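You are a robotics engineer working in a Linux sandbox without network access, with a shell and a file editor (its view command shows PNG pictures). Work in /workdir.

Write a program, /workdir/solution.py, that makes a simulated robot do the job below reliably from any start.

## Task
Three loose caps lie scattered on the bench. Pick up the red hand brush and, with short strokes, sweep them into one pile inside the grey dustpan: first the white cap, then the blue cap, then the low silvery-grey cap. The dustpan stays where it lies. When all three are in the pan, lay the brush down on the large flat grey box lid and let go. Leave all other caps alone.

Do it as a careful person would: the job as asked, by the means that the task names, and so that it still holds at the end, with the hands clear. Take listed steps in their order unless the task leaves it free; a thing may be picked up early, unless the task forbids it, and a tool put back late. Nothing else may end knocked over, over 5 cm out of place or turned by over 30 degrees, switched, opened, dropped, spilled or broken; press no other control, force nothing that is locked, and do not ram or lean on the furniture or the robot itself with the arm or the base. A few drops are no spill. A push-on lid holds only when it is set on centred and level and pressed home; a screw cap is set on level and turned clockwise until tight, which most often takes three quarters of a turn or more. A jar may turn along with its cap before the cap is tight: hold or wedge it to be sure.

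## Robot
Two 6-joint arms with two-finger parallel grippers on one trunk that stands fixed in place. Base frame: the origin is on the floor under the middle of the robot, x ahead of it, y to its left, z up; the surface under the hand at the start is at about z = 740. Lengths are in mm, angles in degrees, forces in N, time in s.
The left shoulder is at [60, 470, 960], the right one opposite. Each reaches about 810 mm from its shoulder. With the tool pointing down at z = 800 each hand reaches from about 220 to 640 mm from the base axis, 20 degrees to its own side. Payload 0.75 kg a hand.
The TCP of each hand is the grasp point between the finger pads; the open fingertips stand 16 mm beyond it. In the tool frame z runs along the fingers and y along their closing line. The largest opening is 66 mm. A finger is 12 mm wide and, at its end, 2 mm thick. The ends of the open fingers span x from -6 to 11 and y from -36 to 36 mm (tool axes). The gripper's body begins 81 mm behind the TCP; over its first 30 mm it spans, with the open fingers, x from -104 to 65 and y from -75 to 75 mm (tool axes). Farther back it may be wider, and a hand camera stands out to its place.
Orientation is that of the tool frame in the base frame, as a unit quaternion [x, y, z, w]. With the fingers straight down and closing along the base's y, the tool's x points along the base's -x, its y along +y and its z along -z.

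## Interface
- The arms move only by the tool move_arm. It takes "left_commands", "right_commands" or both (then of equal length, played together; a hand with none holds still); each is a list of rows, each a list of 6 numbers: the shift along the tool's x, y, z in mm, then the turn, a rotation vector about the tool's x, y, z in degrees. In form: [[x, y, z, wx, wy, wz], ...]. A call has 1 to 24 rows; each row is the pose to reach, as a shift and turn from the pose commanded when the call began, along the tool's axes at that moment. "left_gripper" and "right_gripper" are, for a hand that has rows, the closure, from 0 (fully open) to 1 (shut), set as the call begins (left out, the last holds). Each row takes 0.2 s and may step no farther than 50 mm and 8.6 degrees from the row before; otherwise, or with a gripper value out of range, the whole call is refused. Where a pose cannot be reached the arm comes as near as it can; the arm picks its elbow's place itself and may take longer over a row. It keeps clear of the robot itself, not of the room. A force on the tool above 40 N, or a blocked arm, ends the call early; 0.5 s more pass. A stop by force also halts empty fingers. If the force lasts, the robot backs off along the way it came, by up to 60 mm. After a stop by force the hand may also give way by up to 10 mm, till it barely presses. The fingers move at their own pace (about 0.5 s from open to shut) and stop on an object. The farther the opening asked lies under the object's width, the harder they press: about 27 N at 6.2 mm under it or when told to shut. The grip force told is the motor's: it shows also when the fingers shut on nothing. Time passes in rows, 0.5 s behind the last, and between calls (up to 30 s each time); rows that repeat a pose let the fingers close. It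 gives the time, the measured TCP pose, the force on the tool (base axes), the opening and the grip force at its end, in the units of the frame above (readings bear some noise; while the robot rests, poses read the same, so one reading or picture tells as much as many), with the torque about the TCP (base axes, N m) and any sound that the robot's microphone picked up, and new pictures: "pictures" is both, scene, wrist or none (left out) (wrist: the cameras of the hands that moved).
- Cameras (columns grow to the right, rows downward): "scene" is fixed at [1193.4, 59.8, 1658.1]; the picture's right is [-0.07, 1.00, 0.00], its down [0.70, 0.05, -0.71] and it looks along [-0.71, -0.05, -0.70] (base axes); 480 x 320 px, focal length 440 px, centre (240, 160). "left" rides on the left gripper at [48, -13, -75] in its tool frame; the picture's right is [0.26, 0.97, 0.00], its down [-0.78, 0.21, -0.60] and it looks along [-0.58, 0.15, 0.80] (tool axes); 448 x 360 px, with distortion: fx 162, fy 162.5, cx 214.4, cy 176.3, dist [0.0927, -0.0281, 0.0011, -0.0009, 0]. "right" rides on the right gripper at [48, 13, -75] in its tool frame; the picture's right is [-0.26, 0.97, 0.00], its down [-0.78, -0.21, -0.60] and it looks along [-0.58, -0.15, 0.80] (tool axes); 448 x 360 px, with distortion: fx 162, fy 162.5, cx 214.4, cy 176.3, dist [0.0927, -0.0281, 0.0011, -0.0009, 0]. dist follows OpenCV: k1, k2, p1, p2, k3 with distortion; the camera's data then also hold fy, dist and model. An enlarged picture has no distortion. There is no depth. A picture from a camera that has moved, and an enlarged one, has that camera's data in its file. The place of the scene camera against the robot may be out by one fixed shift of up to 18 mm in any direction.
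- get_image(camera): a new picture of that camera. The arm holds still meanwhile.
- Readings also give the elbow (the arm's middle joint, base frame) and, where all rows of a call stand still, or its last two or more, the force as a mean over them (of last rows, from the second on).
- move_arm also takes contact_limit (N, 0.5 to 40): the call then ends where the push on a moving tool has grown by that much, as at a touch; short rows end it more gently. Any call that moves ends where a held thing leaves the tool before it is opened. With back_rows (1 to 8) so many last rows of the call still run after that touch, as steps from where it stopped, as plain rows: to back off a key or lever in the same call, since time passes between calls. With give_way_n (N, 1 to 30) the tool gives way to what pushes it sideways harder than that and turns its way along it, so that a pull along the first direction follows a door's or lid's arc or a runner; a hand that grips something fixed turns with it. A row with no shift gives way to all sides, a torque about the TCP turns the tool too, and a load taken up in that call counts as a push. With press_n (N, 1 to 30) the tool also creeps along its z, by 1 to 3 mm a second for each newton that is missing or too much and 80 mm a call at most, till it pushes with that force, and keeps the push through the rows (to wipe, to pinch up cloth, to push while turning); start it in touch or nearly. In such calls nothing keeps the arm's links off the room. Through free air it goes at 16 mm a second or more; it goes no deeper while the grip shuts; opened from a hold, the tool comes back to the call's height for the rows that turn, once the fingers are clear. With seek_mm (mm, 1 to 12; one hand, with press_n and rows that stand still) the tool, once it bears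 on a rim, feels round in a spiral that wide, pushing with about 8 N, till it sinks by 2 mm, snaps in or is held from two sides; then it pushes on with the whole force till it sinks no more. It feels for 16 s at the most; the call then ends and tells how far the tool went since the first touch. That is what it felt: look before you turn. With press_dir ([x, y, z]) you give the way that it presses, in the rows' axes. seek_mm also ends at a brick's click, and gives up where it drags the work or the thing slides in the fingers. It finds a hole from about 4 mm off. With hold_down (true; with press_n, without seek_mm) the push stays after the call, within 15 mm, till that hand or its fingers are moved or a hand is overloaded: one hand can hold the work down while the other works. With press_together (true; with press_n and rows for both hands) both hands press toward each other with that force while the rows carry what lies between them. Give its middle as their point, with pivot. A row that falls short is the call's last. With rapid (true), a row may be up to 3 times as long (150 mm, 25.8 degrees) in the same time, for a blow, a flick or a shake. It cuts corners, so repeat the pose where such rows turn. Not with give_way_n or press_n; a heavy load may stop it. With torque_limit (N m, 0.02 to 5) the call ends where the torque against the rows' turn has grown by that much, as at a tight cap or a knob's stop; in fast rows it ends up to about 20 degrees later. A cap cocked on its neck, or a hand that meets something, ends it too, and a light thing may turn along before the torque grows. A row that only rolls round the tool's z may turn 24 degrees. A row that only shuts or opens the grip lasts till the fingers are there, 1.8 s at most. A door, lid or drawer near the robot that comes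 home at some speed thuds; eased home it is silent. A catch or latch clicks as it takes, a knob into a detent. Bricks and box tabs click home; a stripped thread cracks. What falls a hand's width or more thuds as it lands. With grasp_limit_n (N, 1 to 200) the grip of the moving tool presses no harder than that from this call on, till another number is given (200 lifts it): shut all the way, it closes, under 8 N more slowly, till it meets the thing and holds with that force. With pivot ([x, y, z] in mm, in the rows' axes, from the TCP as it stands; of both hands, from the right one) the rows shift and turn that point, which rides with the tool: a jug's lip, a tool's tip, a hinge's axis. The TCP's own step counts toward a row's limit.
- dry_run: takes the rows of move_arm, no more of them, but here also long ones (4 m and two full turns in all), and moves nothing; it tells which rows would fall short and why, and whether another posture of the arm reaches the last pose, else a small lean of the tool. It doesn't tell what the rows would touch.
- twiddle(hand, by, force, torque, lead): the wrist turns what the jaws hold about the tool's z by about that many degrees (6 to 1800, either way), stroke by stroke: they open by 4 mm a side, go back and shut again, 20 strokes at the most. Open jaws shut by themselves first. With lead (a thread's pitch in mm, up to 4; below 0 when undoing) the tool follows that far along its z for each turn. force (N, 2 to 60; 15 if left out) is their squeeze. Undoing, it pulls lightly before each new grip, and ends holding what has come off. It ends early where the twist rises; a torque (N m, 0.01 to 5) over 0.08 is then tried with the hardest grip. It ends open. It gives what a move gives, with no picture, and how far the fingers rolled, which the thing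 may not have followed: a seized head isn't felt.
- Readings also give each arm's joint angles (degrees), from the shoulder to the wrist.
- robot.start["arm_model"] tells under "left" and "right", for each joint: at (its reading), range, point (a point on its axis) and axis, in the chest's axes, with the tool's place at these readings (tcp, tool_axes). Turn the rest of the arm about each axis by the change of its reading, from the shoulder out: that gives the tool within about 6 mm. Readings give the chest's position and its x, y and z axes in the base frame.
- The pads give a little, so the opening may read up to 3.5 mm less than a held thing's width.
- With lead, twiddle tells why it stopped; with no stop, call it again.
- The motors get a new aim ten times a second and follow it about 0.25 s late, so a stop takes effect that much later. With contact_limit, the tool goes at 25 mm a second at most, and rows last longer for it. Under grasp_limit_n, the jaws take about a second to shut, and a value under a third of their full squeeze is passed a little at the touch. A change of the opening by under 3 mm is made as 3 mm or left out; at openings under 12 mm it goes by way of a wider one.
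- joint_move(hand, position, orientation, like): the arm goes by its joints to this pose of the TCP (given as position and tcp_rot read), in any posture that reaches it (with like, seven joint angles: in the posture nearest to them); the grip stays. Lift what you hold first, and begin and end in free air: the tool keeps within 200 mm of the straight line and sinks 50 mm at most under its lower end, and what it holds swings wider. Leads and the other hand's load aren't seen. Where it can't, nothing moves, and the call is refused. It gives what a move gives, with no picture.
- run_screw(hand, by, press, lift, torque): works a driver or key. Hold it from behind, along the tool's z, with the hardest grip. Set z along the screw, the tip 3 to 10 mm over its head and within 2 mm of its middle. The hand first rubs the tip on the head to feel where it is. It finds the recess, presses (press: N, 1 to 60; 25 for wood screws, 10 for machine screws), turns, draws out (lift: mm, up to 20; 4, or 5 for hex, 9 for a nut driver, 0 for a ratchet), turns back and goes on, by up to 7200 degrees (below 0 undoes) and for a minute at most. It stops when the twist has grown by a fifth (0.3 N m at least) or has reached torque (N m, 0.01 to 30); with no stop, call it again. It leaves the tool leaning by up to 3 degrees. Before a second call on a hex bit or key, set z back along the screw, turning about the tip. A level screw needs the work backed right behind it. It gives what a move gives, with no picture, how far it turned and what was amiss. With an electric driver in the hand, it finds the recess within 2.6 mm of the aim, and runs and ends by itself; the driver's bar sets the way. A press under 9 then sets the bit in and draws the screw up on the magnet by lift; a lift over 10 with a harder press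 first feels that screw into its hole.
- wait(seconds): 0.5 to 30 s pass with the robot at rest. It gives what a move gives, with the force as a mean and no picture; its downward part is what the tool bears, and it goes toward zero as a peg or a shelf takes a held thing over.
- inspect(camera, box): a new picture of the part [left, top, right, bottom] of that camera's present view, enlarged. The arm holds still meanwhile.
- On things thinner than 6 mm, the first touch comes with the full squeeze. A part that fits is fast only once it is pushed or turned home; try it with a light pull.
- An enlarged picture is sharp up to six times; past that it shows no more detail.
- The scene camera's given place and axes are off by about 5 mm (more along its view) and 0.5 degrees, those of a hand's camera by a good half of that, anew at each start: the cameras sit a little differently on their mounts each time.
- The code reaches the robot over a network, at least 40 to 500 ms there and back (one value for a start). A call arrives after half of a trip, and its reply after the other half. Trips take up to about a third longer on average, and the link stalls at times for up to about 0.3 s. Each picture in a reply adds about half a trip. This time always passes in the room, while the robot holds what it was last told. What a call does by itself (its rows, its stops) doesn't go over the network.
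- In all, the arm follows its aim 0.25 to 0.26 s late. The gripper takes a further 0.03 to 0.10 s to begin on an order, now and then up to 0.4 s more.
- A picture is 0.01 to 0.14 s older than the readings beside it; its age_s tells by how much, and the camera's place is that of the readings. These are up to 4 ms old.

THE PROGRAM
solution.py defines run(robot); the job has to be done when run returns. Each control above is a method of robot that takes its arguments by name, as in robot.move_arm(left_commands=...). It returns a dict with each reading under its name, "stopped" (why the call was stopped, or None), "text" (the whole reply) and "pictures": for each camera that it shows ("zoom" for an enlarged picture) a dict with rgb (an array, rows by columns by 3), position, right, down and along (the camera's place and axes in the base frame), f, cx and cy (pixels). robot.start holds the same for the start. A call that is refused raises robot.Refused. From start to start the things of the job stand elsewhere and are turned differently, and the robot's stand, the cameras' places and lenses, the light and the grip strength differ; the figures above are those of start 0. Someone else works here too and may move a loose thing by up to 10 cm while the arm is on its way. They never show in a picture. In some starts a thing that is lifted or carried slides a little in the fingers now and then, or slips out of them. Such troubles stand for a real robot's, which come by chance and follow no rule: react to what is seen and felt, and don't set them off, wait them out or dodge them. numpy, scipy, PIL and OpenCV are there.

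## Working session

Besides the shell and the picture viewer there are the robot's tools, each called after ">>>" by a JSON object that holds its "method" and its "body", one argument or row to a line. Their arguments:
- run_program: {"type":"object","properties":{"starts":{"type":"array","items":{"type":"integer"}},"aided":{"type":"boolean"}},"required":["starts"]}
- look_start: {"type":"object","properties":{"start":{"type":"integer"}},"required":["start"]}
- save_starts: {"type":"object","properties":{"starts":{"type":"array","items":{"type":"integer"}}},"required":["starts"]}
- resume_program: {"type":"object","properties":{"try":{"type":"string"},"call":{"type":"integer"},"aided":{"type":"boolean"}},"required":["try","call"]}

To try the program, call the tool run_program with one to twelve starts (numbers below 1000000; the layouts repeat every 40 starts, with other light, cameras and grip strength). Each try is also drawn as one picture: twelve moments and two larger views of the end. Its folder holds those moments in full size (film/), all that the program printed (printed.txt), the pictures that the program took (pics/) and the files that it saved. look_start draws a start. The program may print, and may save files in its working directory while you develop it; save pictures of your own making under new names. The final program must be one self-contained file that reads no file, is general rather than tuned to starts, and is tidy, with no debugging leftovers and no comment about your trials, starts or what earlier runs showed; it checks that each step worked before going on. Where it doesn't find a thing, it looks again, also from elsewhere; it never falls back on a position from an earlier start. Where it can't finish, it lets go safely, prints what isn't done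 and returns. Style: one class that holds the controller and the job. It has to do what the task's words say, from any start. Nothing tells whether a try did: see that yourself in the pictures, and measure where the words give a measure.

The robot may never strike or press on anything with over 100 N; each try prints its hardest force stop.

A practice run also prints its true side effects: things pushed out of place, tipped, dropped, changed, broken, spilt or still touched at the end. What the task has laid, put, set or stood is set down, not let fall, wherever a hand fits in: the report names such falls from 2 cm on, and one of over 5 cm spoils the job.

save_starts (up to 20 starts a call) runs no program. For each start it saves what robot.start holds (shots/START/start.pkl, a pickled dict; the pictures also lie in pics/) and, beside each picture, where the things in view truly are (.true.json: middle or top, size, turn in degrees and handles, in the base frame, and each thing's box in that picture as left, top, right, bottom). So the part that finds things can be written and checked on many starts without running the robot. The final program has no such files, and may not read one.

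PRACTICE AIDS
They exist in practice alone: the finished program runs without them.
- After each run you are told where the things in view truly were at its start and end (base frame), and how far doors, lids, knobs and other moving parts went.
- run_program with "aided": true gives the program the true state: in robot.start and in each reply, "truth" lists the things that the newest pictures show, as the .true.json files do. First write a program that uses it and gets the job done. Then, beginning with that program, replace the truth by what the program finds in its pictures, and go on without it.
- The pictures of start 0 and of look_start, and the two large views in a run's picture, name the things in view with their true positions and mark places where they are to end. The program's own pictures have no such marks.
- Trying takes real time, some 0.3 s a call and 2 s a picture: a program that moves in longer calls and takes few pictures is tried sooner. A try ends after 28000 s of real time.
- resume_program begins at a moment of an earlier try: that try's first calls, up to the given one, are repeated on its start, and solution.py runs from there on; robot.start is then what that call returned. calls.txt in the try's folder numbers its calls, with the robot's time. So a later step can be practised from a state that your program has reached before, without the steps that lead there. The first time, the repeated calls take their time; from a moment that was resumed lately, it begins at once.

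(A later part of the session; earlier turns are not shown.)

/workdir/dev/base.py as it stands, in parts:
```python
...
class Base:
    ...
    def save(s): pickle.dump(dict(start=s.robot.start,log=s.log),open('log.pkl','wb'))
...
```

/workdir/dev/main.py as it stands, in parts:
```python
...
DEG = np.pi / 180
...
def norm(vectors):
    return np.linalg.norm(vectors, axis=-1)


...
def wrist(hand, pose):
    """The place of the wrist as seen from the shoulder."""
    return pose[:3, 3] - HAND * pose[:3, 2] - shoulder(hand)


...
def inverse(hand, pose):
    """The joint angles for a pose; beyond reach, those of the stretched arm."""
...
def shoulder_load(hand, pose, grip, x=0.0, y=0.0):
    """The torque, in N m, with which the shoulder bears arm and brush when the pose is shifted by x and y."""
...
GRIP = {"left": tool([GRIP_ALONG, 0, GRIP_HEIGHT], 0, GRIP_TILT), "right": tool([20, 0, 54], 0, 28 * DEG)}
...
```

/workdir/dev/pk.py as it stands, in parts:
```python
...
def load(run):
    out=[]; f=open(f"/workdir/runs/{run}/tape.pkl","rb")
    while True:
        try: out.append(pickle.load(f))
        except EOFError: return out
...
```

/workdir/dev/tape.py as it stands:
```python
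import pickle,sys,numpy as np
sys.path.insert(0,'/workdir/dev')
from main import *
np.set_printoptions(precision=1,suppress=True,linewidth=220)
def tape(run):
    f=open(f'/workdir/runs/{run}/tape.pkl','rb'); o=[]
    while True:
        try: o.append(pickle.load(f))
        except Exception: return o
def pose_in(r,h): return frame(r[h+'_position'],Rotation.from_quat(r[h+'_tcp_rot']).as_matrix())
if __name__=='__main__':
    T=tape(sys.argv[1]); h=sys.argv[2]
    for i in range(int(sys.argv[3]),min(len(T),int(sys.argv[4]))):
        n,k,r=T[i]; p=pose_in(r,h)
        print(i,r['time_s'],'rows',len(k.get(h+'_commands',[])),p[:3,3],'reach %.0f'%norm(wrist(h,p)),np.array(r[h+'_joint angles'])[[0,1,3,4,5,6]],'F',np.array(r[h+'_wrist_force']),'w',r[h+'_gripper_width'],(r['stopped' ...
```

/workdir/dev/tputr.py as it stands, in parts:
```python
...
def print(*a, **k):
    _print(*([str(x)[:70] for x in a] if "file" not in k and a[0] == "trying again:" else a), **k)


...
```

```bash
cd /workdir; python3 - <<'EOF'
import json,glob
from PIL import Image
ims=[]
for n in (10,31,33):
    t=json.load(open(f'/workdir/shots/{n}/pics/000_scene.true.json')); t=t if isinstance(t,list) else t['things']
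    print(n,[(x['name'][:9],x.get('centre',x.get('top')),x.get('yaw')) for x in t if any(k in x['name'] for k in ('cap','pan','brush','lid'))])
    ims.append(Image.open(f'/workdir/shots/{n}/pics/000_scene.png').resize((720,480),Image.LANCZOS))
o=Image.new('RGB',(1440,960))
for i,im in enumerate(ims): o.paste(im,((i%2)*720,(i//2)*480))
o.save('pics/z.png')
EOF
```

```text
10 [('hand brus', [436.0, -242.0, 779.0], 73.0), ('ribbed ca', [593.0, 33.0, 753.0], -36.0), ('dustpan', [640.0, 319.0, 772.0], 59.0), ('ribbed ca', [450.0, 10.0, 753.0], -90.0), ('short-sho', [345.0, 107.0, 748.0], 154.0), ('packing b', [640.0, -290.0, 749.0], -90.0)]
31 [('hand brus', [340.0, -355.0, 779.0], -90.0), ('ribbed ca', [636.0, -111.0, 753.0], -86.0), ('dustpan', [576.0, 268.0, 772.0], 78.0), ('ribbed ca', [400.0, -40.0, 753.0], -90.0), ('short-sho', [225.0, 39.0, 748.0], -10.0), ('packing b', [568.0, -399.0, 749.0], -85.0)]
33 [('hand brus', [390.0, -203.0, 779.0], 45.0), ('ribbed ca', [615.0, 75.0, 753.0], 154.0), ('dustpan', [619.0, 378.0, 772.0], 85.0), ('ribbed ca', [430.0, 73.0, 753.0], 129.0), ('short-sho', [397.0, 164.0, 748.0], -162.0), ('packing b', [640.0, -240.0, 749.0], -90.0)]
```

View /workdir/pics/z.png

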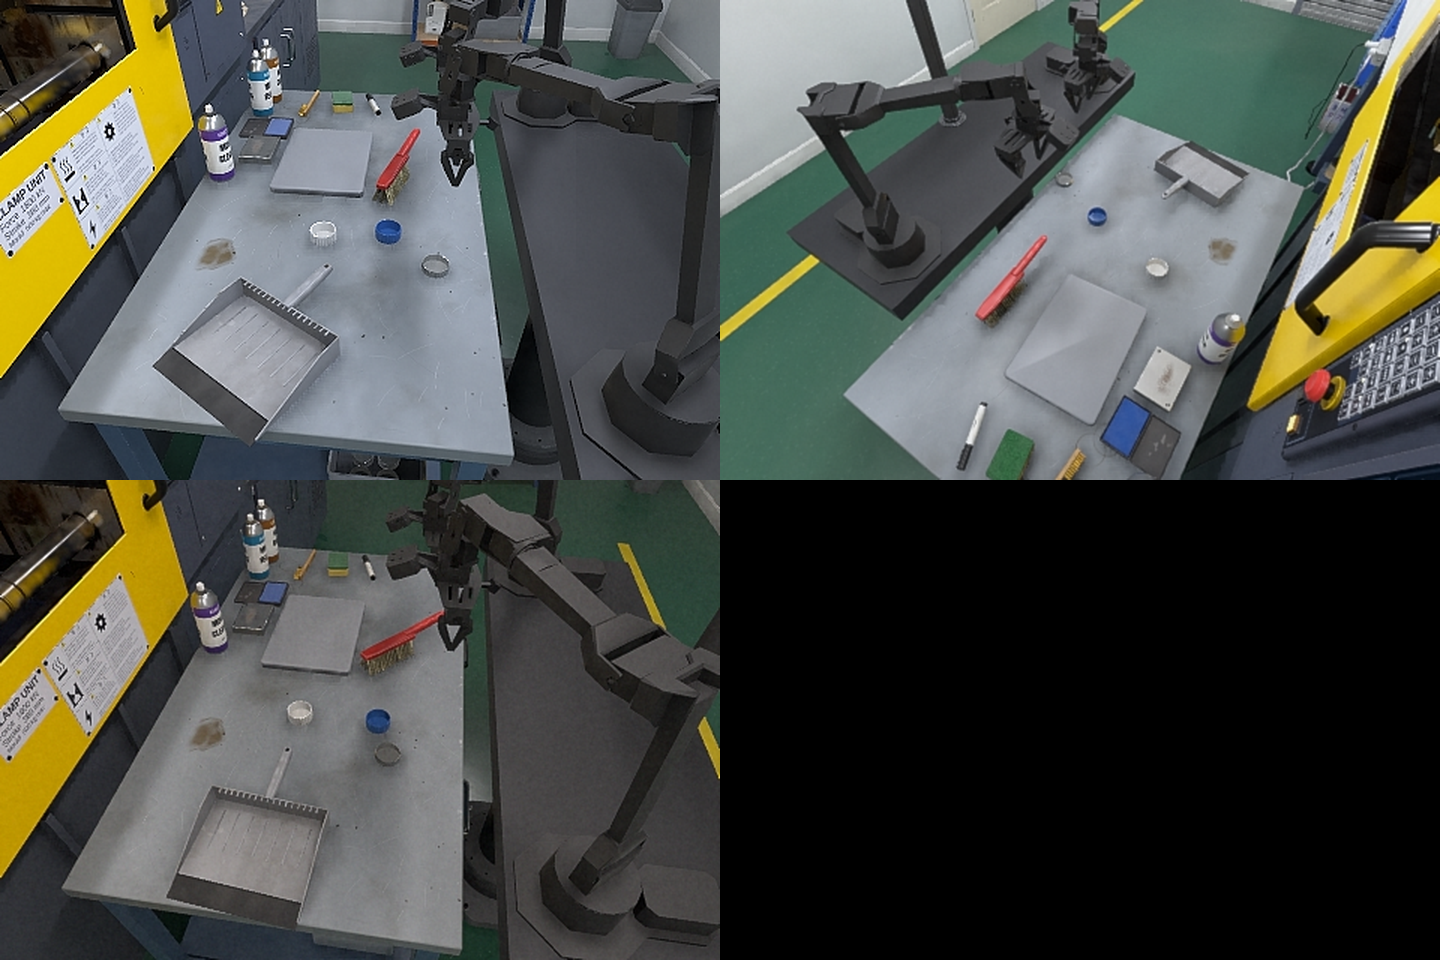

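>>> {"method": "run_program", "body": {
  "starts": [550,552,554,555,556,557,558,559,560,561,562,563]
}}

```text
start 550: the program ran to its end; ended at 595 s after 178 calls; force stops 0; side effects: none; picture: runs/080_start550/film.png
truly, at the start (base frame, mm): hand brush middle [266.0, -277.0, 779.0], turned 71.0 degrees; ribbed cap middle [556.0, -84.0, 753.0], turned 59.0 degrees; dustpan middle [611.0, 286.0, 772.0], turned 121.0 degrees; ribbed cap middle [380.0, 3.0, 753.0], turned 20.0 degrees; short-shot cap middle [320.0, 110.0, 748.0], turned 33.0 degrees; packing box lid middle [561.0, -350.0, 749.0], turned -89.0 degrees; left bench drawer middle [333.0, 150.0, 616.0], slid to 0.0 (shut 0.0, open 360.0)
truly, at the end (base frame, mm): hand brush middle [551.0, -339.0, 797.0], turned 105.0 degrees; ribbed cap middle [628.0, 294.0, 756.0], turned 111.0 degrees; dustpan middle [617.0, 277.0, 772.0], turned 121.0 degrees; ribbed cap middle [575.0, 313.0, 757.0], turned 46.0 degrees; short-shot cap middle [604.0, 367.0, 753.0], turned 61.0 degrees; packing box lid middle [561.0, -350.0, 749.0], turned -90.0 degrees; marker pen middle [490.0, -650.0, 749.0], turned -70.0 degrees; sponge middle [590.0, -640.0, 756.0]
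truly, parts that move: left bench drawer slides from 0 (shut) to 360 (open) mm: 0 at the start, 0 to 0 on the way, 0 at the end; right bench drawer slides from 0 (shut) to 360 (open) mm: 0 at the start, 0 to 0 on the way, 0 at the end; mould cleaner spray button slides from 0 (shut) to 3 (open) mm: -0 at the start, -0 to -0 on the way, -0 at the end; mould release spray button slides from 0 (shut) to 3 (open) mm: -0 at the start, -0 to -0 on the way, -0 at the end; rust guard spray button slides from 0 (shut) to 3 (open) mm: -0 at the start, -0 to -0 on the way, -0 at the end
calls 178 swept 3 laid True wall 606

start 552: the program ran to its end; ended at 585 s after 215 calls; force stops 8, the hardest at 56 N; side effects: none; picture: runs/080_start552/film.png
truly, at the start (base frame, mm): hand brush middle [350.0, -178.0, 770.0], turned -116.0 degrees; ribbed cap middle [575.0, -25.0, 753.0], turned -38.0 degrees; dustpan middle [442.0, 395.0, 772.0], turned -16.0 degrees; ribbed cap middle [359.0, 72.0, 753.0], turned -126.0 degrees; short-shot cap middle [229.0, 154.0, 748.0], turned -159.0 degrees; packing box lid middle [540.0, -240.0, 749.0], turned -90.0 degrees
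truly, at the end (base frame, mm): hand brush middle [671.0, 197.0, 779.0], turned -1.0 degrees; ribbed cap middle [481.0, 395.0, 757.0], turned 14.0 degrees; dustpan middle [442.0, 395.0, 772.0], turned -16.0 degrees; ribbed cap middle [612.0, 305.0, 754.0], turned -129.0 degrees; short-shot cap middle [229.0, 154.0, 748.0], turned -159.0 degrees; packing box lid middle [540.0, -240.0, 749.0], turned -90.0 degrees; marker pen middle [440.0, -600.0, 749.0], turned -70.0 degrees; sponge middle [540.0, -590.0, 756.0]
truly, parts that move: mould release spray button slides from 0 (shut) to 3 (open) mm: -0 at the start, -0 to -0 on the way, -0 at the end; mould cleaner spray button slides from 0 (shut) to 3 (open) mm: -0 at the start, -0 to -0 on the way, -0 at the end
trying again: stopped in row 10 (left hand): the force on the tool passed its limit 
trying again: stopped in row 15 (left hand): the force on the tool passed its limit 
trying again: stopped in row 9 (left hand): the force on the tool passed its limit a
trying again: stopped in row 8 (left hand): the force on the tool passed its limit a
trying again: stopped in row 10 (left hand): the force on the tool passed its limit 
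trying again: stopped in row 10 (left hand): the arm was blocked; the commanded pose
trying again: stopped in row 8 (left hand): the force on the tool passed its limit a
trying again: stopped in row 11 (left hand): the arm was blocked; the commanded pose
trying again: stopped in row 11 (left hand): the force on the tool passed its limit 
trying again: stopped in row 9 (left hand): the force on the tool passed its limit a
stopping: too many tries; not done: the blue cap isn't in the pan, the grey cap isn't in the pan, the brush isn't on the lid
calls 215 swept 1 laid False wall 571

start 554: the program ran to its end; ended at 553 s after 151 calls; force stops 0; side effects: none; picture: runs/080_start554/film.png
truly, at the start (base frame, mm): hand brush middle [312.0, -122.0, 779.0], turned -64.0 degrees; ribbed cap middle [560.0, 93.0, 753.0], turned -35.0 degrees; dustpan middle [526.0, 422.0, 772.0], turned -174.0 degrees; ribbed cap middle [414.0, 77.0, 753.0], turned -71.0 degrees; short-shot cap middle [251.0, 136.0, 748.0], turned 29.0 degrees; packing box lid middle [566.0, -251.0, 749.0], turned 82.0 degrees
truly, at the end (base frame, mm): hand brush middle [564.0, -251.0, 797.0], turned 98.0 degrees; ribbed cap middle [500.0, 424.0, 757.0], turned -30.0 degrees; dustpan middle [530.0, 423.0, 772.0], turned -173.0 degrees; ribbed cap middle [463.0, 378.0, 757.0], turned -73.0 degrees; short-shot cap middle [444.0, 432.0, 753.0], turned -23.0 degrees; packing box lid middle [566.0, -251.0, 749.0], turned 82.0 degrees; marker pen middle [490.0, -600.0, 749.0], turned -70.0 degrees; sponge middle [590.0, -590.0, 756.0]
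truly, parts that move: right bench drawer slides from 0 (shut) to 360 (open) mm: 0 at the start, 0 to 0 on the way, 0 at the end; mould cleaner spray button slides from 0 (shut) to 3 (open) mm: -0 at the start, -0 to -0 on the way, -0 at the end; left bench drawer slides from 0 (shut) to 360 (open) mm: 0 at the start, 0 to 0 on the way, 0 at the end; emergency stop button slides from 0 (shut) to 6 (open) mm: 0 at the start, 0 to 0 on the way, 0 at the end
calls 151 swept 3 laid True wall 551

start 555: the program ran to its end; ended at 582 s after 191 calls; force stops 0; side effects: none; picture: runs/080_start555/film.png
truly, at the start (base frame, mm): hand brush middle [294.0, -236.0, 779.0], turned 106.0 degrees; ribbed cap middle [593.0, -123.0, 753.0], turned -153.0 degrees; dustpan middle [494.0, 307.0, 772.0], turned -20.0 degrees; ribbed cap middle [350.0, -40.0, 753.0], turned -90.0 degrees; short-shot cap middle [264.0, 50.0, 748.0], turned -140.0 degrees; packing box lid middle [540.0, -340.0, 749.0], turned -90.0 degrees
truly, at the end (base frame, mm): hand brush middle [537.0, -336.0, 797.0], turned 105.0 degrees; ribbed cap middle [519.0, 298.0, 757.0], turned -68.0 degrees; dustpan middle [494.0, 307.0, 772.0], turned -20.0 degrees; ribbed cap middle [571.0, 275.0, 757.0], turned -151.0 degrees; short-shot cap middle [591.0, 338.0, 753.0], turned 165.0 degrees; packing box lid middle [540.0, -340.0, 749.0], turned -90.0 degrees; marker pen middle [440.0, -700.0, 749.0], turned -70.0 degrees; sponge middle [540.0, -690.0, 756.0]
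truly, parts that move: mould cleaner spray button slides from 0 (shut) to 3 (open) mm: -0 at the start, -0 to -0 on the way, -0 at the end; power off button slides from 0 (shut) to 3 (open) mm: -0 at the start, -0 to -0 on the way, -0 at the end; power on button slides from 0 (shut) to 3 (open) mm: -0 at the start, -0 to -0 on the way, -0 at the end
calls 191 swept 3 laid True wall 606

start 556: the program ran to its end; ended at 315 s after 102 calls; force stops 0; side effects: none; picture: runs/080_start556/film.png
truly, at the start (base frame, mm): hand brush middle [287.0, -445.0, 779.0], turned 103.0 degrees; ribbed cap middle [600.0, -70.0, 753.0], turned -57.0 degrees; dustpan middle [463.0, 285.0, 772.0], turned -175.0 degrees; ribbed cap middle [340.0, -50.0, 753.0], turned 121.0 degrees; short-shot cap middle [247.0, 55.0, 748.0], turned -6.0 degrees; packing box lid middle [513.0, -355.0, 749.0], turned -80.0 degrees
truly, at the end (base frame, mm): hand brush middle [489.0, 13.0, 779.0], turned -30.0 degrees; ribbed cap middle [426.0, 278.0, 757.0], turned -51.0 degrees; dustpan middle [463.0, 285.0, 772.0], turned -175.0 degrees; ribbed cap middle [340.0, -50.0, 753.0], turned 121.0 degrees; short-shot cap middle [247.0, 55.0, 748.0], turned -6.0 degrees; packing box lid middle [513.0, -355.0, 749.0], turned -80.0 degrees; marker pen middle [440.0, -700.0, 749.0], turned -70.0 degrees; sponge middle [540.0, -690.0, 756.0]
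truly, parts that move: mould cleaner spray button slides from 0 (shut) to 3 (open) mm: -0 at the start, -0 to -0 on the way, -0 at the end
stopping: the brush can't take the blue cap to the pan's mouth; not done: the blue cap isn't in the pan, the grey cap isn't in the pan, the brush isn't on the lid
calls 102 swept 1 laid False wall 357

start 557: the program ran to its end; ended at 1156 s after 391 calls; force stops 0; side effects: none; picture: runs/080_start557/film.png
truly, at the start (base frame, mm): hand brush middle [289.0, -409.0, 779.0], turned 80.0 degrees; ribbed cap middle [619.0, -124.0, 753.0], turned -173.0 degrees; dustpan middle [526.0, 182.0, 772.0], turned 44.0 degrees; ribbed cap middle [402.0, -101.0, 753.0], turned -125.0 degrees; short-shot cap middle [263.0, -11.0, 748.0], turned -112.0 degrees; packing box lid middle [548.0, -408.0, 749.0], turned -90.0 degrees
truly, at the end (base frame, mm): hand brush middle [546.0, -405.0, 797.0], turned 104.0 degrees; ribbed cap middle [542.0, 204.0, 757.0], turned 172.0 degrees; dustpan middle [526.0, 182.0, 772.0], turned 44.0 degrees; ribbed cap middle [600.0, 191.0, 757.0], turned -100.0 degrees; short-shot cap middle [581.0, 245.0, 753.0], turned -158.0 degrees; packing box lid middle [548.0, -408.0, 749.0], turned -90.0 degrees; marker pen middle [490.0, -750.0, 749.0], turned -70.0 degrees
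truly, parts that move: mould cleaner spray button slides from 0 (shut) to 3 (open) mm: -0 at the start, -0 to -0 on the way, -0 at the end; rust guard spray button slides from 0 (shut) to 3 (open) mm: -0 at the start, -0 to -0 on the way, -0 at the end
calls 391 swept 3 laid True wall 1140

start 558: the program ran to its end; ended at 403 s after 136 calls; force stops 0; side effects: none; picture: runs/080_start558/film.png
truly, at the start (base frame, mm): hand brush middle [315.0, -217.0, 779.0], turned -52.0 degrees; ribbed cap middle [598.0, -36.0, 753.0], turned -87.0 degrees; dustpan middle [508.0, 309.0, 772.0], turned -64.0 degrees; ribbed cap middle [400.0, 60.0, 753.0], turned -90.0 degrees; short-shot cap middle [233.0, 136.0, 748.0], turned -96.0 degrees; packing box lid middle [590.0, -240.0, 749.0], turned -90.0 degrees
truly, at the end (base frame, mm): hand brush middle [582.0, -237.0, 797.0], turned 105.0 degrees; ribbed cap middle [512.0, 289.0, 757.0], turned -77.0 degrees; dustpan middle [508.0, 309.0, 772.0], turned -64.0 degrees; ribbed cap middle [564.0, 267.0, 757.0], turned -95.0 degrees; short-shot cap middle [522.0, 228.0, 753.0], turned -107.0 degrees; packing box lid middle [590.0, -240.0, 749.0], turned -90.0 degrees; marker pen middle [490.0, -600.0, 749.0], turned -70.0 degrees; sponge middle [590.0, -590.0, 756.0]
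truly, parts that move: right bench drawer slides from 0 (shut) to 360 (open) mm: 0 at the start, 0 to 0 on the way, 0 at the end; mould cleaner spray button slides from 0 (shut) to 3 (open) mm: -0 at the start, -0 to -0 on the way, -0 at the end
calls 136 swept 3 laid True wall 440

start 559: the program ran to its end; ended at 671 s after 182 calls; force stops 0; side effects: none; picture: runs/080_start559/film.png
truly, at the start (base frame, mm): hand brush middle [283.0, -339.0, 779.0], turned 105.0 degrees; ribbed cap middle [604.0, 107.0, 753.0], turned -159.0 degrees; dustpan middle [547.0, 378.0, 772.0], turned 120.0 degrees; ribbed cap middle [350.0, 60.0, 753.0], turned -90.0 degrees; short-shot cap middle [261.0, 147.0, 748.0], turned -160.0 degrees; packing box lid middle [540.0, -240.0, 749.0], turned -90.0 degrees
truly, at the end (base frame, mm): hand brush middle [536.0, -240.0, 797.0], turned 105.0 degrees; ribbed cap middle [535.0, 377.0, 756.0], turned -124.0 degrees; dustpan middle [547.0, 378.0, 772.0], turned 120.0 degrees; ribbed cap middle [485.0, 405.0, 757.0], turned -84.0 degrees; short-shot cap middle [520.0, 450.0, 753.0], turned -101.0 degrees; packing box lid middle [540.0, -240.0, 749.0], turned -90.0 degrees; marker pen middle [440.0, -600.0, 749.0], turned -70.0 degrees; sponge middle [540.0, -590.0, 756.0]
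truly, parts that move: mould release spray button slides from 0 (shut) to 3 (open) mm: -0 at the start, -0 to -0 on the way, -0 at the end; mould cleaner spray button slides from 0 (shut) to 3 (open) mm: -0 at the start, -0 to -0 on the way, -0 at the end; emergency stop button slides from 0 (shut) to 6 (open) mm: 0 at the start, 0 to 0 on the way, 0 at the end
calls 182 swept 3 laid True wall 694

start 560: the program ran to its end; ended at 394 s after 132 calls; force stops 0; side effects: none; picture: runs/080_start560/film.png
truly, at the start (base frame, mm): hand brush middle [350.0, -351.0, 779.0], turned -46.0 degrees; ribbed cap middle [607.0, -54.0, 753.0], turned -121.0 degrees; dustpan middle [494.0, 318.0, 772.0], turned -87.0 degrees; ribbed cap middle [436.0, -46.0, 753.0], turned 19.0 degrees; short-shot cap middle [331.0, 56.0, 748.0], turned 116.0 degrees; packing box lid middle [620.0, -324.0, 749.0], turned 85.0 degrees; left bench drawer middle [383.0, 100.0, 616.0], slid to 0.0 (shut 0.0, open 360.0)
truly, at the end (base frame, mm): hand brush middle [615.0, -318.0, 797.0], turned 100.0 degrees; ribbed cap middle [496.0, 299.0, 757.0], turned -125.0 degrees; dustpan middle [493.0, 327.0, 772.0], turned -87.0 degrees; ribbed cap middle [487.0, 243.0, 757.0], turned 27.0 degrees; short-shot cap middle [544.0, 241.0, 753.0], turned 115.0 degrees; packing box lid middle [620.0, -324.0, 749.0], turned 85.0 degrees; marker pen middle [540.0, -700.0, 749.0], turned -70.0 degrees
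truly, parts that move: left bench drawer slides from 0 (shut) to 360 (open) mm: 0 at the start, 0 to 0 on the way, 0 at the end; right bench drawer slides from 0 (shut) to 360 (open) mm: 0 at the start, 0 to 0 on the way, 0 at the end; mould cleaner spray button slides from 0 (shut) to 3 (open) mm: -0 at the start, -0 to -0 on the way, -0 at the end; mould release spray button slides from 0 (shut) to 3 (open) mm: -0 at the start, -0 to -0 on the way, -0 at the end; rust guard spray button slides from 0 (shut) to 3 (open) mm: -0 at the start, -0 to -0 on the way, -0 at the end
calls 132 swept 3 laid True wall 411

start 561: the program ran to its end; ended at 581 s after 169 calls; force stops 0; side effects: none; picture: runs/080_start561/film.png
truly, at the start (base frame, mm): hand brush middle [344.0, -335.0, 779.0], turned 6.0 degrees; ribbed cap middle [593.0, -17.0, 753.0], turned -41.0 degrees; dustpan middle [631.0, 334.0, 772.0], turned 136.0 degrees; ribbed cap middle [430.0, -25.0, 753.0], turned 61.0 degrees; short-shot cap middle [343.0, 98.0, 748.0], turned 144.0 degrees; packing box lid middle [640.0, -290.0, 749.0], turned -90.0 degrees
truly, at the end (base frame, mm): hand brush middle [632.0, -295.0, 797.0], turned -119.0 degrees; ribbed cap middle [619.0, 355.0, 757.0], turned -38.0 degrees; dustpan middle [631.0, 334.0, 772.0], turned 136.0 degrees; ribbed cap middle [569.0, 382.0, 757.0], turned 77.0 degrees; short-shot cap middle [599.0, 430.0, 753.0], turned -177.0 degrees; packing box lid middle [640.0, -290.0, 749.0], turned -90.0 degrees; marker pen middle [540.0, -650.0, 749.0], turned -70.0 degrees
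truly, parts that move: right bench drawer slides from 0 (shut) to 360 (open) mm: 0 at the start, 0 to 0 on the way, 0 at the end; left bench drawer slides from 0 (shut) to 360 (open) mm: 0 at the start, 0 to 0 on the way, 0 at the end; mould release spray button slides from 0 (shut) to 3 (open) mm: -0 at the start, -0 to -0 on the way, -0 at the end
calls 169 swept 3 laid True wall 590

start 562: the program ran to its end; ended at 492 s after 144 calls; force stops 0; side effects: none; picture: runs/080_start562/film.png
truly, at the start (base frame, mm): hand brush middle [279.0, -293.0, 779.0], turned 63.0 degrees; ribbed cap middle [568.0, -47.0, 753.0], turned 175.0 degrees; dustpan middle [627.0, 219.0, 772.0], turned 151.0 degrees; ribbed cap middle [390.0, -55.0, 753.0], turned -3.0 degrees; short-shot cap middle [231.0, 39.0, 748.0], turned -165.0 degrees; packing box lid middle [555.0, -273.0, 749.0], turned -88.0 degrees; mould cleaner spray button middle [850.0, -245.0, 929.0], slid to -0.0 (shut 0.0, open 3.0)
truly, at the end (base frame, mm): hand brush middle [555.0, -269.0, 797.0], turned 108.0 degrees; ribbed cap middle [604.0, 243.0, 757.0], turned -137.0 degrees; dustpan middle [627.0, 219.0, 772.0], turned 151.0 degrees; ribbed cap middle [551.0, 221.0, 757.0], turned 0.0 degrees; short-shot cap middle [555.0, 278.0, 753.0], turned 154.0 degrees; packing box lid middle [555.0, -273.0, 749.0], turned -88.0 degrees; marker pen middle [490.0, -700.0, 749.0], turned -70.0 degrees
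truly, parts that move: mould cleaner spray button slides from 0 (shut) to 3 (open) mm: -0 at the start, -0 to -0 on the way, -0 at the end; right bench drawer slides from 0 (shut) to 360 (open) mm: 0 at the start, 0 to 0 on the way, 0 at the end; mould release spray button slides from 0 (shut) to 3 (open) mm: -0 at the start, -0 to -0 on the way, -0 at the end
calls 144 swept 3 laid True wall 507

start 563: the program ran to its end; ended at 468 s after 193 calls; force stops 0; side effects: none; picture: runs/080_start563/film.png
truly, at the start (base frame, mm): hand brush middle [240.0, -185.0, 779.0], turned -80.0 degrees; ribbed cap middle [566.0, -104.0, 753.0], turned 4.0 degrees; dustpan middle [425.0, 294.0, 772.0], turned -91.0 degrees; ribbed cap middle [337.0, -46.0, 753.0], turned 156.0 degrees; short-shot cap middle [269.0, 49.0, 748.0], turned -76.0 degrees; packing box lid middle [540.0, -340.0, 749.0], turned -90.0 degrees
truly, at the end (base frame, mm): hand brush middle [539.0, -334.0, 797.0], turned 106.0 degrees; ribbed cap middle [431.0, 281.0, 757.0], turned -9.0 degrees; dustpan middle [425.0, 295.0, 772.0], turned -91.0 degrees; ribbed cap middle [412.0, 227.0, 757.0], turned 164.0 degrees; short-shot cap middle [468.0, 213.0, 753.0], turned -90.0 degrees; packing box lid middle [540.0, -340.0, 749.0], turned -90.0 degrees; marker pen middle [440.0, -700.0, 749.0], turned -70.0 degrees; sponge middle [540.0, -690.0, 756.0]
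truly, parts that move: mould cleaner spray button slides from 0 (shut) to 3 (open) mm: -0 at the start, -0 to -0 on the way, -0 at the end; mould release spray button slides from 0 (shut) to 3 (open) mm: -0 at the start, -0 to -0 on the way, -0 at the end; power off button slides from 0 (shut) to 3 (open) mm: -0 at the start, -0 to -0 on the way, -0 at the end; power on button slides from 0 (shut) to 3 (open) mm: -0 at the start, -0 to -0 on the way, -0 at the end
calls 193 swept 3 laid True wall 488
```

```bash
cd /workdir/runs; grep -v "look \|track_caps" 080_start552/log.txt | tail -62 | cut -c1-170; echo ------; head -10 080_start556/log.txt;  tail -32 080_start556/log.txt | cut -c1-170
```

```text
[111 314s] next_stroke white at [52.3  4.1] dir 157 turn -7 L 90.0 hold [ 1. 60.  3.  0.]  price 2.0
   STOPPED 112 stopped in row 10 (left hand): the force on the to
[112 318s] sweep_stroke raised stopped in row 10 (left hand): the force
[113 322s] find_cap white[560 356] pan[611 342]/164 age 0 seat 0/6 w 21.6
[113 322s] next_stroke white at [53.   0.5] dir 157 turn -7 L 90.0 hold [ 1. 60.  3.  0.]  price 2.0
[115 331s] sweep_stroke 
[116 334s] find_cap white[486 393] pan[612 342]/164 age 0 seat -0/6 w 21.6 OFF along -7 side -4
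[116 334s] next_stroke white at [135.4 -14. ] stays
[117 338s] find_cap blue[358  72] pan[612 344]/164 age 1 seat -0/6 w 21.6
[117 338s] next_stroke blue at [169.9 330.9] dir -1 turn -165 L 120.0 hold [  1.  25.   3. -14.]  price 16.3
[119 352s] sweep_stroke 
[120 355s] find_cap blue[480  73] pan[612 344]/164 age 2 seat 6/10 w 21.6 OFF along 1 side 3
[130 371s] put brush[620 140]/-75/r0/z0
[131 374s] check_brush left True brush[624 145]/-75/r0/z-1
[137 386s] settle 3/4
[137 386s] take left w 21.6 seat 3/4
[137 386s] next_stroke blue at [ 54.  297.6] dir 6 turn -158 L 115.0 hold [ 1. 92.  3.  0.]  price 14.2
[139 395s] sweep_stroke 
[140 399s] find_cap blue[589  82] pan[610 342]/164 age 0 seat 3/6 w 21.6 OFF along -2 side -2
[140 399s] next_stroke blue at [-51.9 255.9] dir 59 turn -105 L 120.0 hold [ 1. 25.  3.  0.]  price 12.5
[142 407s] sweep_stroke 
[143 411s] find_cap blue[649 181] pan[610 342]/164 age 0 seat 8/12 w 21.6 OFF along -3 side -0
[154 430s] put brush[420 140]/0/r0/z0
[155 434s] check_brush left True brush[420 141]/-1/r0/z0
[161 447s] settle 4/6
[161 447s] take left w 21.6 seat 4/6
[161 447s] next_stroke blue at [-81.9 143.7] dir 81 turn -82 L 115.0 hold [ 1. 25.  3.  0.]  price 10.4
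[163 454s] sweep_stroke 
[164 458s] find_cap blue[668 294] pan[612 342]/164 age 0 seat 4/10 w 21.6 OFF along -1 side -1
[174 476s] put brush[400  60]/45/r0/z0
[175 479s] check_brush left True brush[401  60]/46/r0/z-2
[181 490s] settle 2/4
[181 490s] take left w 21.6 seat 2/4
[181 490s] next_stroke blue at [-66.5  28.7] dir 119 turn -45 L 40.0 hold [ 1. 60.  3.  0.]  price 8.3
[183 499s] sweep_stroke 
[184 503s] find_cap blue[650 332] pan[612 344]/164 age 0 seat 2/4 w 21.6 OFF along -2 side -1
[184 503s] next_stroke blue at [-40.4   0.9] dir -166 turn 30 L 80.0 hold [ -1.  60.   3. -14.] MOUNT gap 13 price 7.4
[188 514s] sweep_stroke 
[189 517s] find_cap blue[630 311] pan[611 343]/164 age 0 seat 3/4 w 21.6 OFF along -7 side 16
[189 517s] next_stroke blue at [-26.3  25.7] dir -166 turn 30 L 30.0 hold [ -1.  92.   3. -14.] MOUNT gap -3 price 8.3
[192 524s] sweep_stroke 
[193 527s] find_cap blue[615 304] pan[611 343]/164 age 0 seat 2/4 w 21.6 OFF along 0 side 3
[193 527s] next_stroke blue at [-14.9  35.9] dir 164 turn 0 L 115.0 hold [  1.  25.   3. -28.]  price 3.2
   STOPPED 194 stopped in row 15 (left hand): the force on the to
[194 532s] sweep_stroke raised stopped in row 15 (left hand): the force
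   STOPPED 195 stopped in row 9 (left hand): the force on the too
[195 534s] find_cap raised stopped in row 9 (left hand): the force 
   STOPPED 196 stopped in row 8 (left hand): the force on the too
[196 537s] find_cap raised stopped in row 8 (left hand): the force 
   STOPPED 197 stopped in row 10 (left hand): the force on the to
[197 540s] find_cap raised stopped in row 10 (left hand): the force
   STOPPED 198 stopped in row 10 (left hand): the arm was blocked
[198 542s] find_cap raised stopped in row 10 (left hand): the arm w
   STOPPED 199 stopped in row 8 (left hand): the force on the too
[199 545s] find_cap raised stopped in row 8 (left hand): the force 
   STOPPED 200 stopped in row 11 (left hand): the arm was blocked
[200 548s] find_cap raised stopped in row 11 (left hand): the arm w
   STOPPED 201 stopped in row 11 (left hand): the force on the to
[201 551s] find_cap raised stopped in row 11 (left hand): the force
   STOPPED 202 stopped in row 9 (left hand): the force on the too
[202 553s] find_cap raised stopped in row 9 (left hand): the force 
[213 578s] put brush[680 200]/0/r0/z0
------
[7 22s] search_brush True brush[ 288 -446]/103/r0/z1
[7 22s] survey 
   brush[ 288 -447]/102/r0/z1
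   pan[292 274]/4
   lid[ 513 -355]/100
   bench[198 454]/-0
   white[600 -70]
   blue[340 -49]
   grey[252  64]
   offs [ 0.1 -0.1 -0.2 -0.2 -0.1  1.2  0.9 -0.   0.  -2.9 -0.4  2.7]
[78 235s] look left {'pan': True, 'bench': True, 'lid': None}
[78 235s] track_caps ['white', 'grey']
[78 235s] find_cap white[330 225] pan[293 273]/5 age 0 seat -2/2 w 21.5 OFF along -5 side -1
[78 235s] next_stroke white at [ 32.9 -50. ] dir 27 turn 23 L 120.0 hold [  1. 120.  25. -28.]  price 3.0
[80 245s] sweep_stroke 
[81 248s] look left {'pan': True, 'bench': None, 'lid': None}
[81 248s] track_caps ['white']
[81 248s] find_cap white[426 272] pan[292 272]/5 age 0 seat 7/2 w 21.5 OFF along -13 side -2
[81 248s] next_stroke white at [134.1 -10.3] stays
[82 252s] look left {'pan': None, 'bench': None, 'lid': None}
[82 252s] track_caps ['blue']
[82 252s] find_cap blue[340 -50] pan[292 271]/5 age 1 seat 9/-0 w 21.5
[82 252s] next_stroke blue at [  22.1 -324.3] stays
[83 258s] look left {'pan': None, 'bench': None, 'lid': None}
[83 258s] track_caps ['blue']
[83 258s] find_cap blue[340 -50] pan[292 271]/5 age inf seat 9/-2 w 21.5
[84 263s] look left {'pan': True, 'bench': None, 'lid': None}
[84 263s] find_pan pan[294 271]/4
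[86 271s] look left {'pan': None, 'bench': None, 'lid': None}
[86 271s] track_caps ['blue']
[86 271s] find_cap blue[341 -51] pan[294 271]/4 age 1 seat 6/8 w 21.5
[86 271s] next_stroke blue at [  21.2 -324.4] stays
[87 276s] look left {'pan': None, 'bench': None, 'lid': None}
[87 276s] track_caps ['blue']
[87 276s] find_cap blue[341 -51] pan[294 271]/4 age inf seat 6/10 w 21.5
[88 280s] look left {'pan': True, 'bench': None, 'lid': None}
[88 280s] find_pan pan[294 271]/4
[90 288s] look left {'pan': None, 'bench': None, 'lid': None}
[90 288s] track_caps ['blue']
[90 288s] find_cap blue[340 -51] pan[294 271]/4 age 1 seat 6/10 w 21.5
[90 288s] next_stroke blue at [  21.4 -324.6] stays
[101 311s] put brush[480  20]/-30/r0/z0
```

```bash
cd /workdir/dev; python3 - <<'EOF'
from tape import *
T=tape('080_start552')
for i in list(range(111,116))+list(range(192,206)):
    n,k,r=T[i]; p=pose_in(r,'left'); q=inverse('left',p)
    print(i,r['time_s'],'rows',len(k.get('left_commands',[])),p[:3,3],'reach %.0f'%norm(wrist('left',p)),'load %.1f'%shoulder_load('left',p,GRIP['left']),q/DEG,'F',np.array(r['left_wrist_force']),np.array(r['left_moment']),r['left_gripper_width'],(r['stopped'] or '')[:18])
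print(T[194][2]['text'][:900]); print(T[198][2]['text'][:700])
print(np.array(T[195][1]['left_commands']))
EOF
```

```text
111 313.5 rows 12 [613.7 547.6 902.1] reach 535 load 10.4 [-20.6  40.5  67.1  40.5  70.7 -94.7] F [-20.9  -8.8  -3.2] [ 0.2 -0.2  0.2] 21.6 
112 317.5 rows 19 [722.8 437.9 883.5] reach 552 load 11.8 [  0.6  46.1  59.8  11.8  38.5 -21.1] F [21.4  0.9 -3.6] [ 0.1  0.5 -0.1] 21.3 stopped in row 10 
113 322.1 rows 18 [548.5 537.4 948.5] reach 458 load 8.5 [-15.   16.9  92.9  22.5  53.1 -57.1] F [18.3  3.9 -4.2] [ 0.3 -0.2  0.1] 21.6 
114 327.2 rows 15 [569.6 245.3 925.9] reach 578 load 10.9 [ 36.6  49.3  46.2 -38.1  91.9 102.8] F [-23.   17.4  -4. ] [-0.1 -0.2 -0.2] 21.6 
115 331.2 rows 15 [486.4 282.2 834.6] reach 476 load 9.1 [ 39.   37.3  87.6 -40.7  70.  123.3] F [-13.3  10.5   0.7] [-0.3 -0.2 -0.2] 21.6 
192 524.0 rows 2 [610.9 435.1 811.6] reach 495 load 10.1 [  -9.1   43.5   81.7   50.8   51.9 -124.3] F [17.5  3.2 -9.4] [ 0.2  0.2 -0.1] 21.6 
193 526.7 rows 9 [660.9 490.6 944.4] reach 588 load 11.4 [ -9.5  48.7  39.1  23.6  82.9 -71.4] F [-29.   -4.1  -7.1] [ 0.1 -0.   0. ] 21.6 
194 531.7 rows 24 [723.  317.1 928. ] reach 582 load 12.2 [12.3 49.5 43.8  2.8 51.8 16.2] F [ 4.1 -1.4 -0.1] [ 0.  -0.2  0. ] 21.6 stopped in row 15 
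195 534.3 rows 24 [726.1 311.7 925.8] reach 580 load 12.2 [13.2 49.6 44.7  0.6 49.3 19.4] F [ 9.3 -3.   2.9] [ 0.  -0.2  0.1] 21.6 stopped in row 9 (
196 536.8 rows 24 [726.  306.6 929.1] reach 581 load 12.2 [13.9 49.7 44.1 -0.4 49.6 22.1] F [-6.2  0.  -2.1] [-0.2 -0.4  0.2] 21.6 stopped in row 8 (
197 539.6 rows 24 [725.2 296.3 924.4] reach 580 load 12.2 [15.9 49.8 45.1 -5.9 47.9 28.6] F [-6.7  0.8 -1.3] [-0.  -0.3  0.2] 21.8 stopped in row 10 
198 542.4 rows 24 [724.7 284.6 924.8] reach 580 load 12.2 [ 18.4  50.4  44.5 -13.   47.8  36.2] F [13.3 -5.4  1.5] [0.1 0.5 0.1] 21.6 stopped in row 10 
199 544.8 rows 24 [724.8 278.5 924.1] reach 581 load 12.2 [ 19.2  50.8  44.  -14.8  47.7  39.5] F [ 5.6 -3.2 -1.3] [-0.  -0.3  0. ] 21.8 stopped in row 8 (
200 547.7 rows 24 [726.3 258.5 917.6] reach 581 load 12.3 [ 23.4  52.8  44.1 -29.6  46.   56.5] F [-13.9   6.7  -3.5] [-0.3 -0.  -0.1] 21.8 stopped in row 11 
201 550.7 rows 24 [732.5 234.1 920.8] reach 580 load 12.4 [ 27.2  54.5  45.  -46.8  42.   79.1] F [-5.3  3.7 -0.7] [-0.1 -0.2  0.2] 22.7 stopped in row 11 
202 553.2 rows 24 [735.9 229.2 936.4] reach 580 load 12.4 [ 28.6  55.   44.5 -56.5  42.5  90.1] F [ 2.8 -1.6 -0.5] [-0.1  0.  -0.1] 22.4 stopped in row 9 (
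203 559.0 rows 24 [ 686.2  343.4 1091.8] reach 585 load 11.3 [ 28.7  47.   41.1 -77.8  75.8 101.8] F [ 0.2  0.6 -9. ] [-0.1 -0.1 -0.3] 22.0 
204 563.6 rows 19 [625.7 204.  923.3] reach 544 load 11.1 [ 30.5  39.2  63.3 -22.2  50.3  38.4] F [-17.1  10.6  -3.9] [-0.1 -0.2 -0.1] 21.6 
205 565.6 rows 6 [634.4 197.1 842.4] reach 539 load 11.5 [ 30.5  46.7  65.8 -26.   40.1  44.3] F [-2.2  0.   5.7] [ 0.1 -0.3  0.1] 21.6 
time_s: 531.7
left_position: [723.0, 317.1, 928.0]
left_tcp_rot: [-0.041, 0.953, -0.096, 0.284]
left_wrist_force: [4.1, -1.4, -0.1]
left_moment: [0.01, -0.24, 0.01]
left_gripper_width: 21.6
left_gripper_force: 31.7
left_joint angles: [12.3, 49.6, 0.0, 43.7, 2.8, 52.1, 16.2]
left_elbow: [321.1, 413.0, 1108.9]
right_position: [329.6, -540.7, 1109.7]
right_tcp_rot: [0.205, 0.978, -0.012, 0.017]
right_wrist_force: [0.4, 0.8, 0.5]
right_moment: [0.0, 0.01, -0.01]
right_gripper_width: 65.8
right_gripper_force: 0.0
right_joint angles: [-13.7, -15.9, 0.0, 97.4, -1.4, 96.6, 9.8]
right_elbow: [35.8, -464.0, 1265.2]
left joints allow a turn about the tool's z of: [190.0, -160.0]
chest position: [-0.1, -0.0, 960.0]
chest axes: [[1.0, 0.0, 0.0], [0.0, 1.0, 0.0], [0.0, 0.0, 1.0]]
stops so far: 2, the hardest at 40 N
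stopped in row 15 (left hand): the force on the tool passed its limit at 40 N (the rea
time_s: 542.4
left_position: [724.7, 284.6, 924.8]
left_tcp_rot: [-0.101, 0.937, -0.053, 0.33]
left_wrist_force: [13.3, -5.4, 1.5]
left_moment: [0.12, 0.46, 0.11]
left_gripper_width: 21.6
left_gripper_force: 32.6
left_joint angles: [18.3, 50.4, 0.0, 44.5, -12.8, 47.9, 35.9]
left_elbow: [316.0, 385.0, 1105.1]
right_position: [329.6, -540.7, 1109.7]
right_tcp_rot: [0.205, 0.978, -0.012, 0.017]
right_wrist_force: [0.7, 0.2, -0.2]
right_moment: [0.01, 0.0, 0.03]
right_gripper_width: 65.8
right_gripper_force: 0.1
right_joint angles: [-13.7, -15.9, 0.0, 97.4, -1.4, 96.6, 9.8]
right_elbow: [35.8, -464.0, 1265.2]
left joints allow a turn about the tool's z of: [210.0, -140.0]
chest position: [0.0, -
[[  -0.3   -0.1   -0.5    0.    -0.     0. ]
 [   0.    -0.    -0.     0.     0.    -0. ]
 [   0.    -0.    -0.     0.     0.    -0. ]
 [   0.    -0.    -0.     0.     0.    -0. ]
 [   0.    -0.    -0.     0.     0.    -0. ]
 [ -18.6    0.1   -0.8   -0.    -5.3   -0.1]
 [ -35.7   -0.1   -3.1    0.   -10.3   -0. ]
 [ -52.6   -0.3   -6.8    0.1  -15.3    0.1]
 [ -69.    -0.6  -12.     0.2  -20.2    0.1]
 [ -71.2   17.6  -13.7   -4.3  -21.1   -4.5]
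 [ -73.4   35.4  -17.2   -8.7  -22.5   -9.2]
 [ -73.9   53.1  -21.8  -13.   -23.9  -13.8]
 [ -72.7   70.7  -27.6  -17.4  -25.2  -18.5]
 [ -69.7   87.7  -34.4  -21.9  -26.5  -23.3]
 [ -65.   103.9  -42.2  -26.3  -27.8  -28. ]
 [ -58.7  119.2  -50.9  -30.8  -29.1  -32.8]
 [ -50.8  133.3  -60.3  -35.2  -30.3  -37.5]
 [ -41.4  145.9  -70.3  -39.7  -31.5  -42.3]
 [ -30.6  157.   -80.8  -44.1  -32.7  -47.1]
 [ -41.3  152.2 -104.1  -43.4  -33.2  -47.6]
 [ -51.9  147.4 -127.4  -42.7  -33.8  -48. ]
 [ -60.7  143.5 -159.1  -42.8  -33.8  -48.1]
 [ -67.7  140.  -191.8  -42.9  -33.8  -48.1]
 [ -73.   137.  -225.7  -42.9  -33.8  -48.2]]
```

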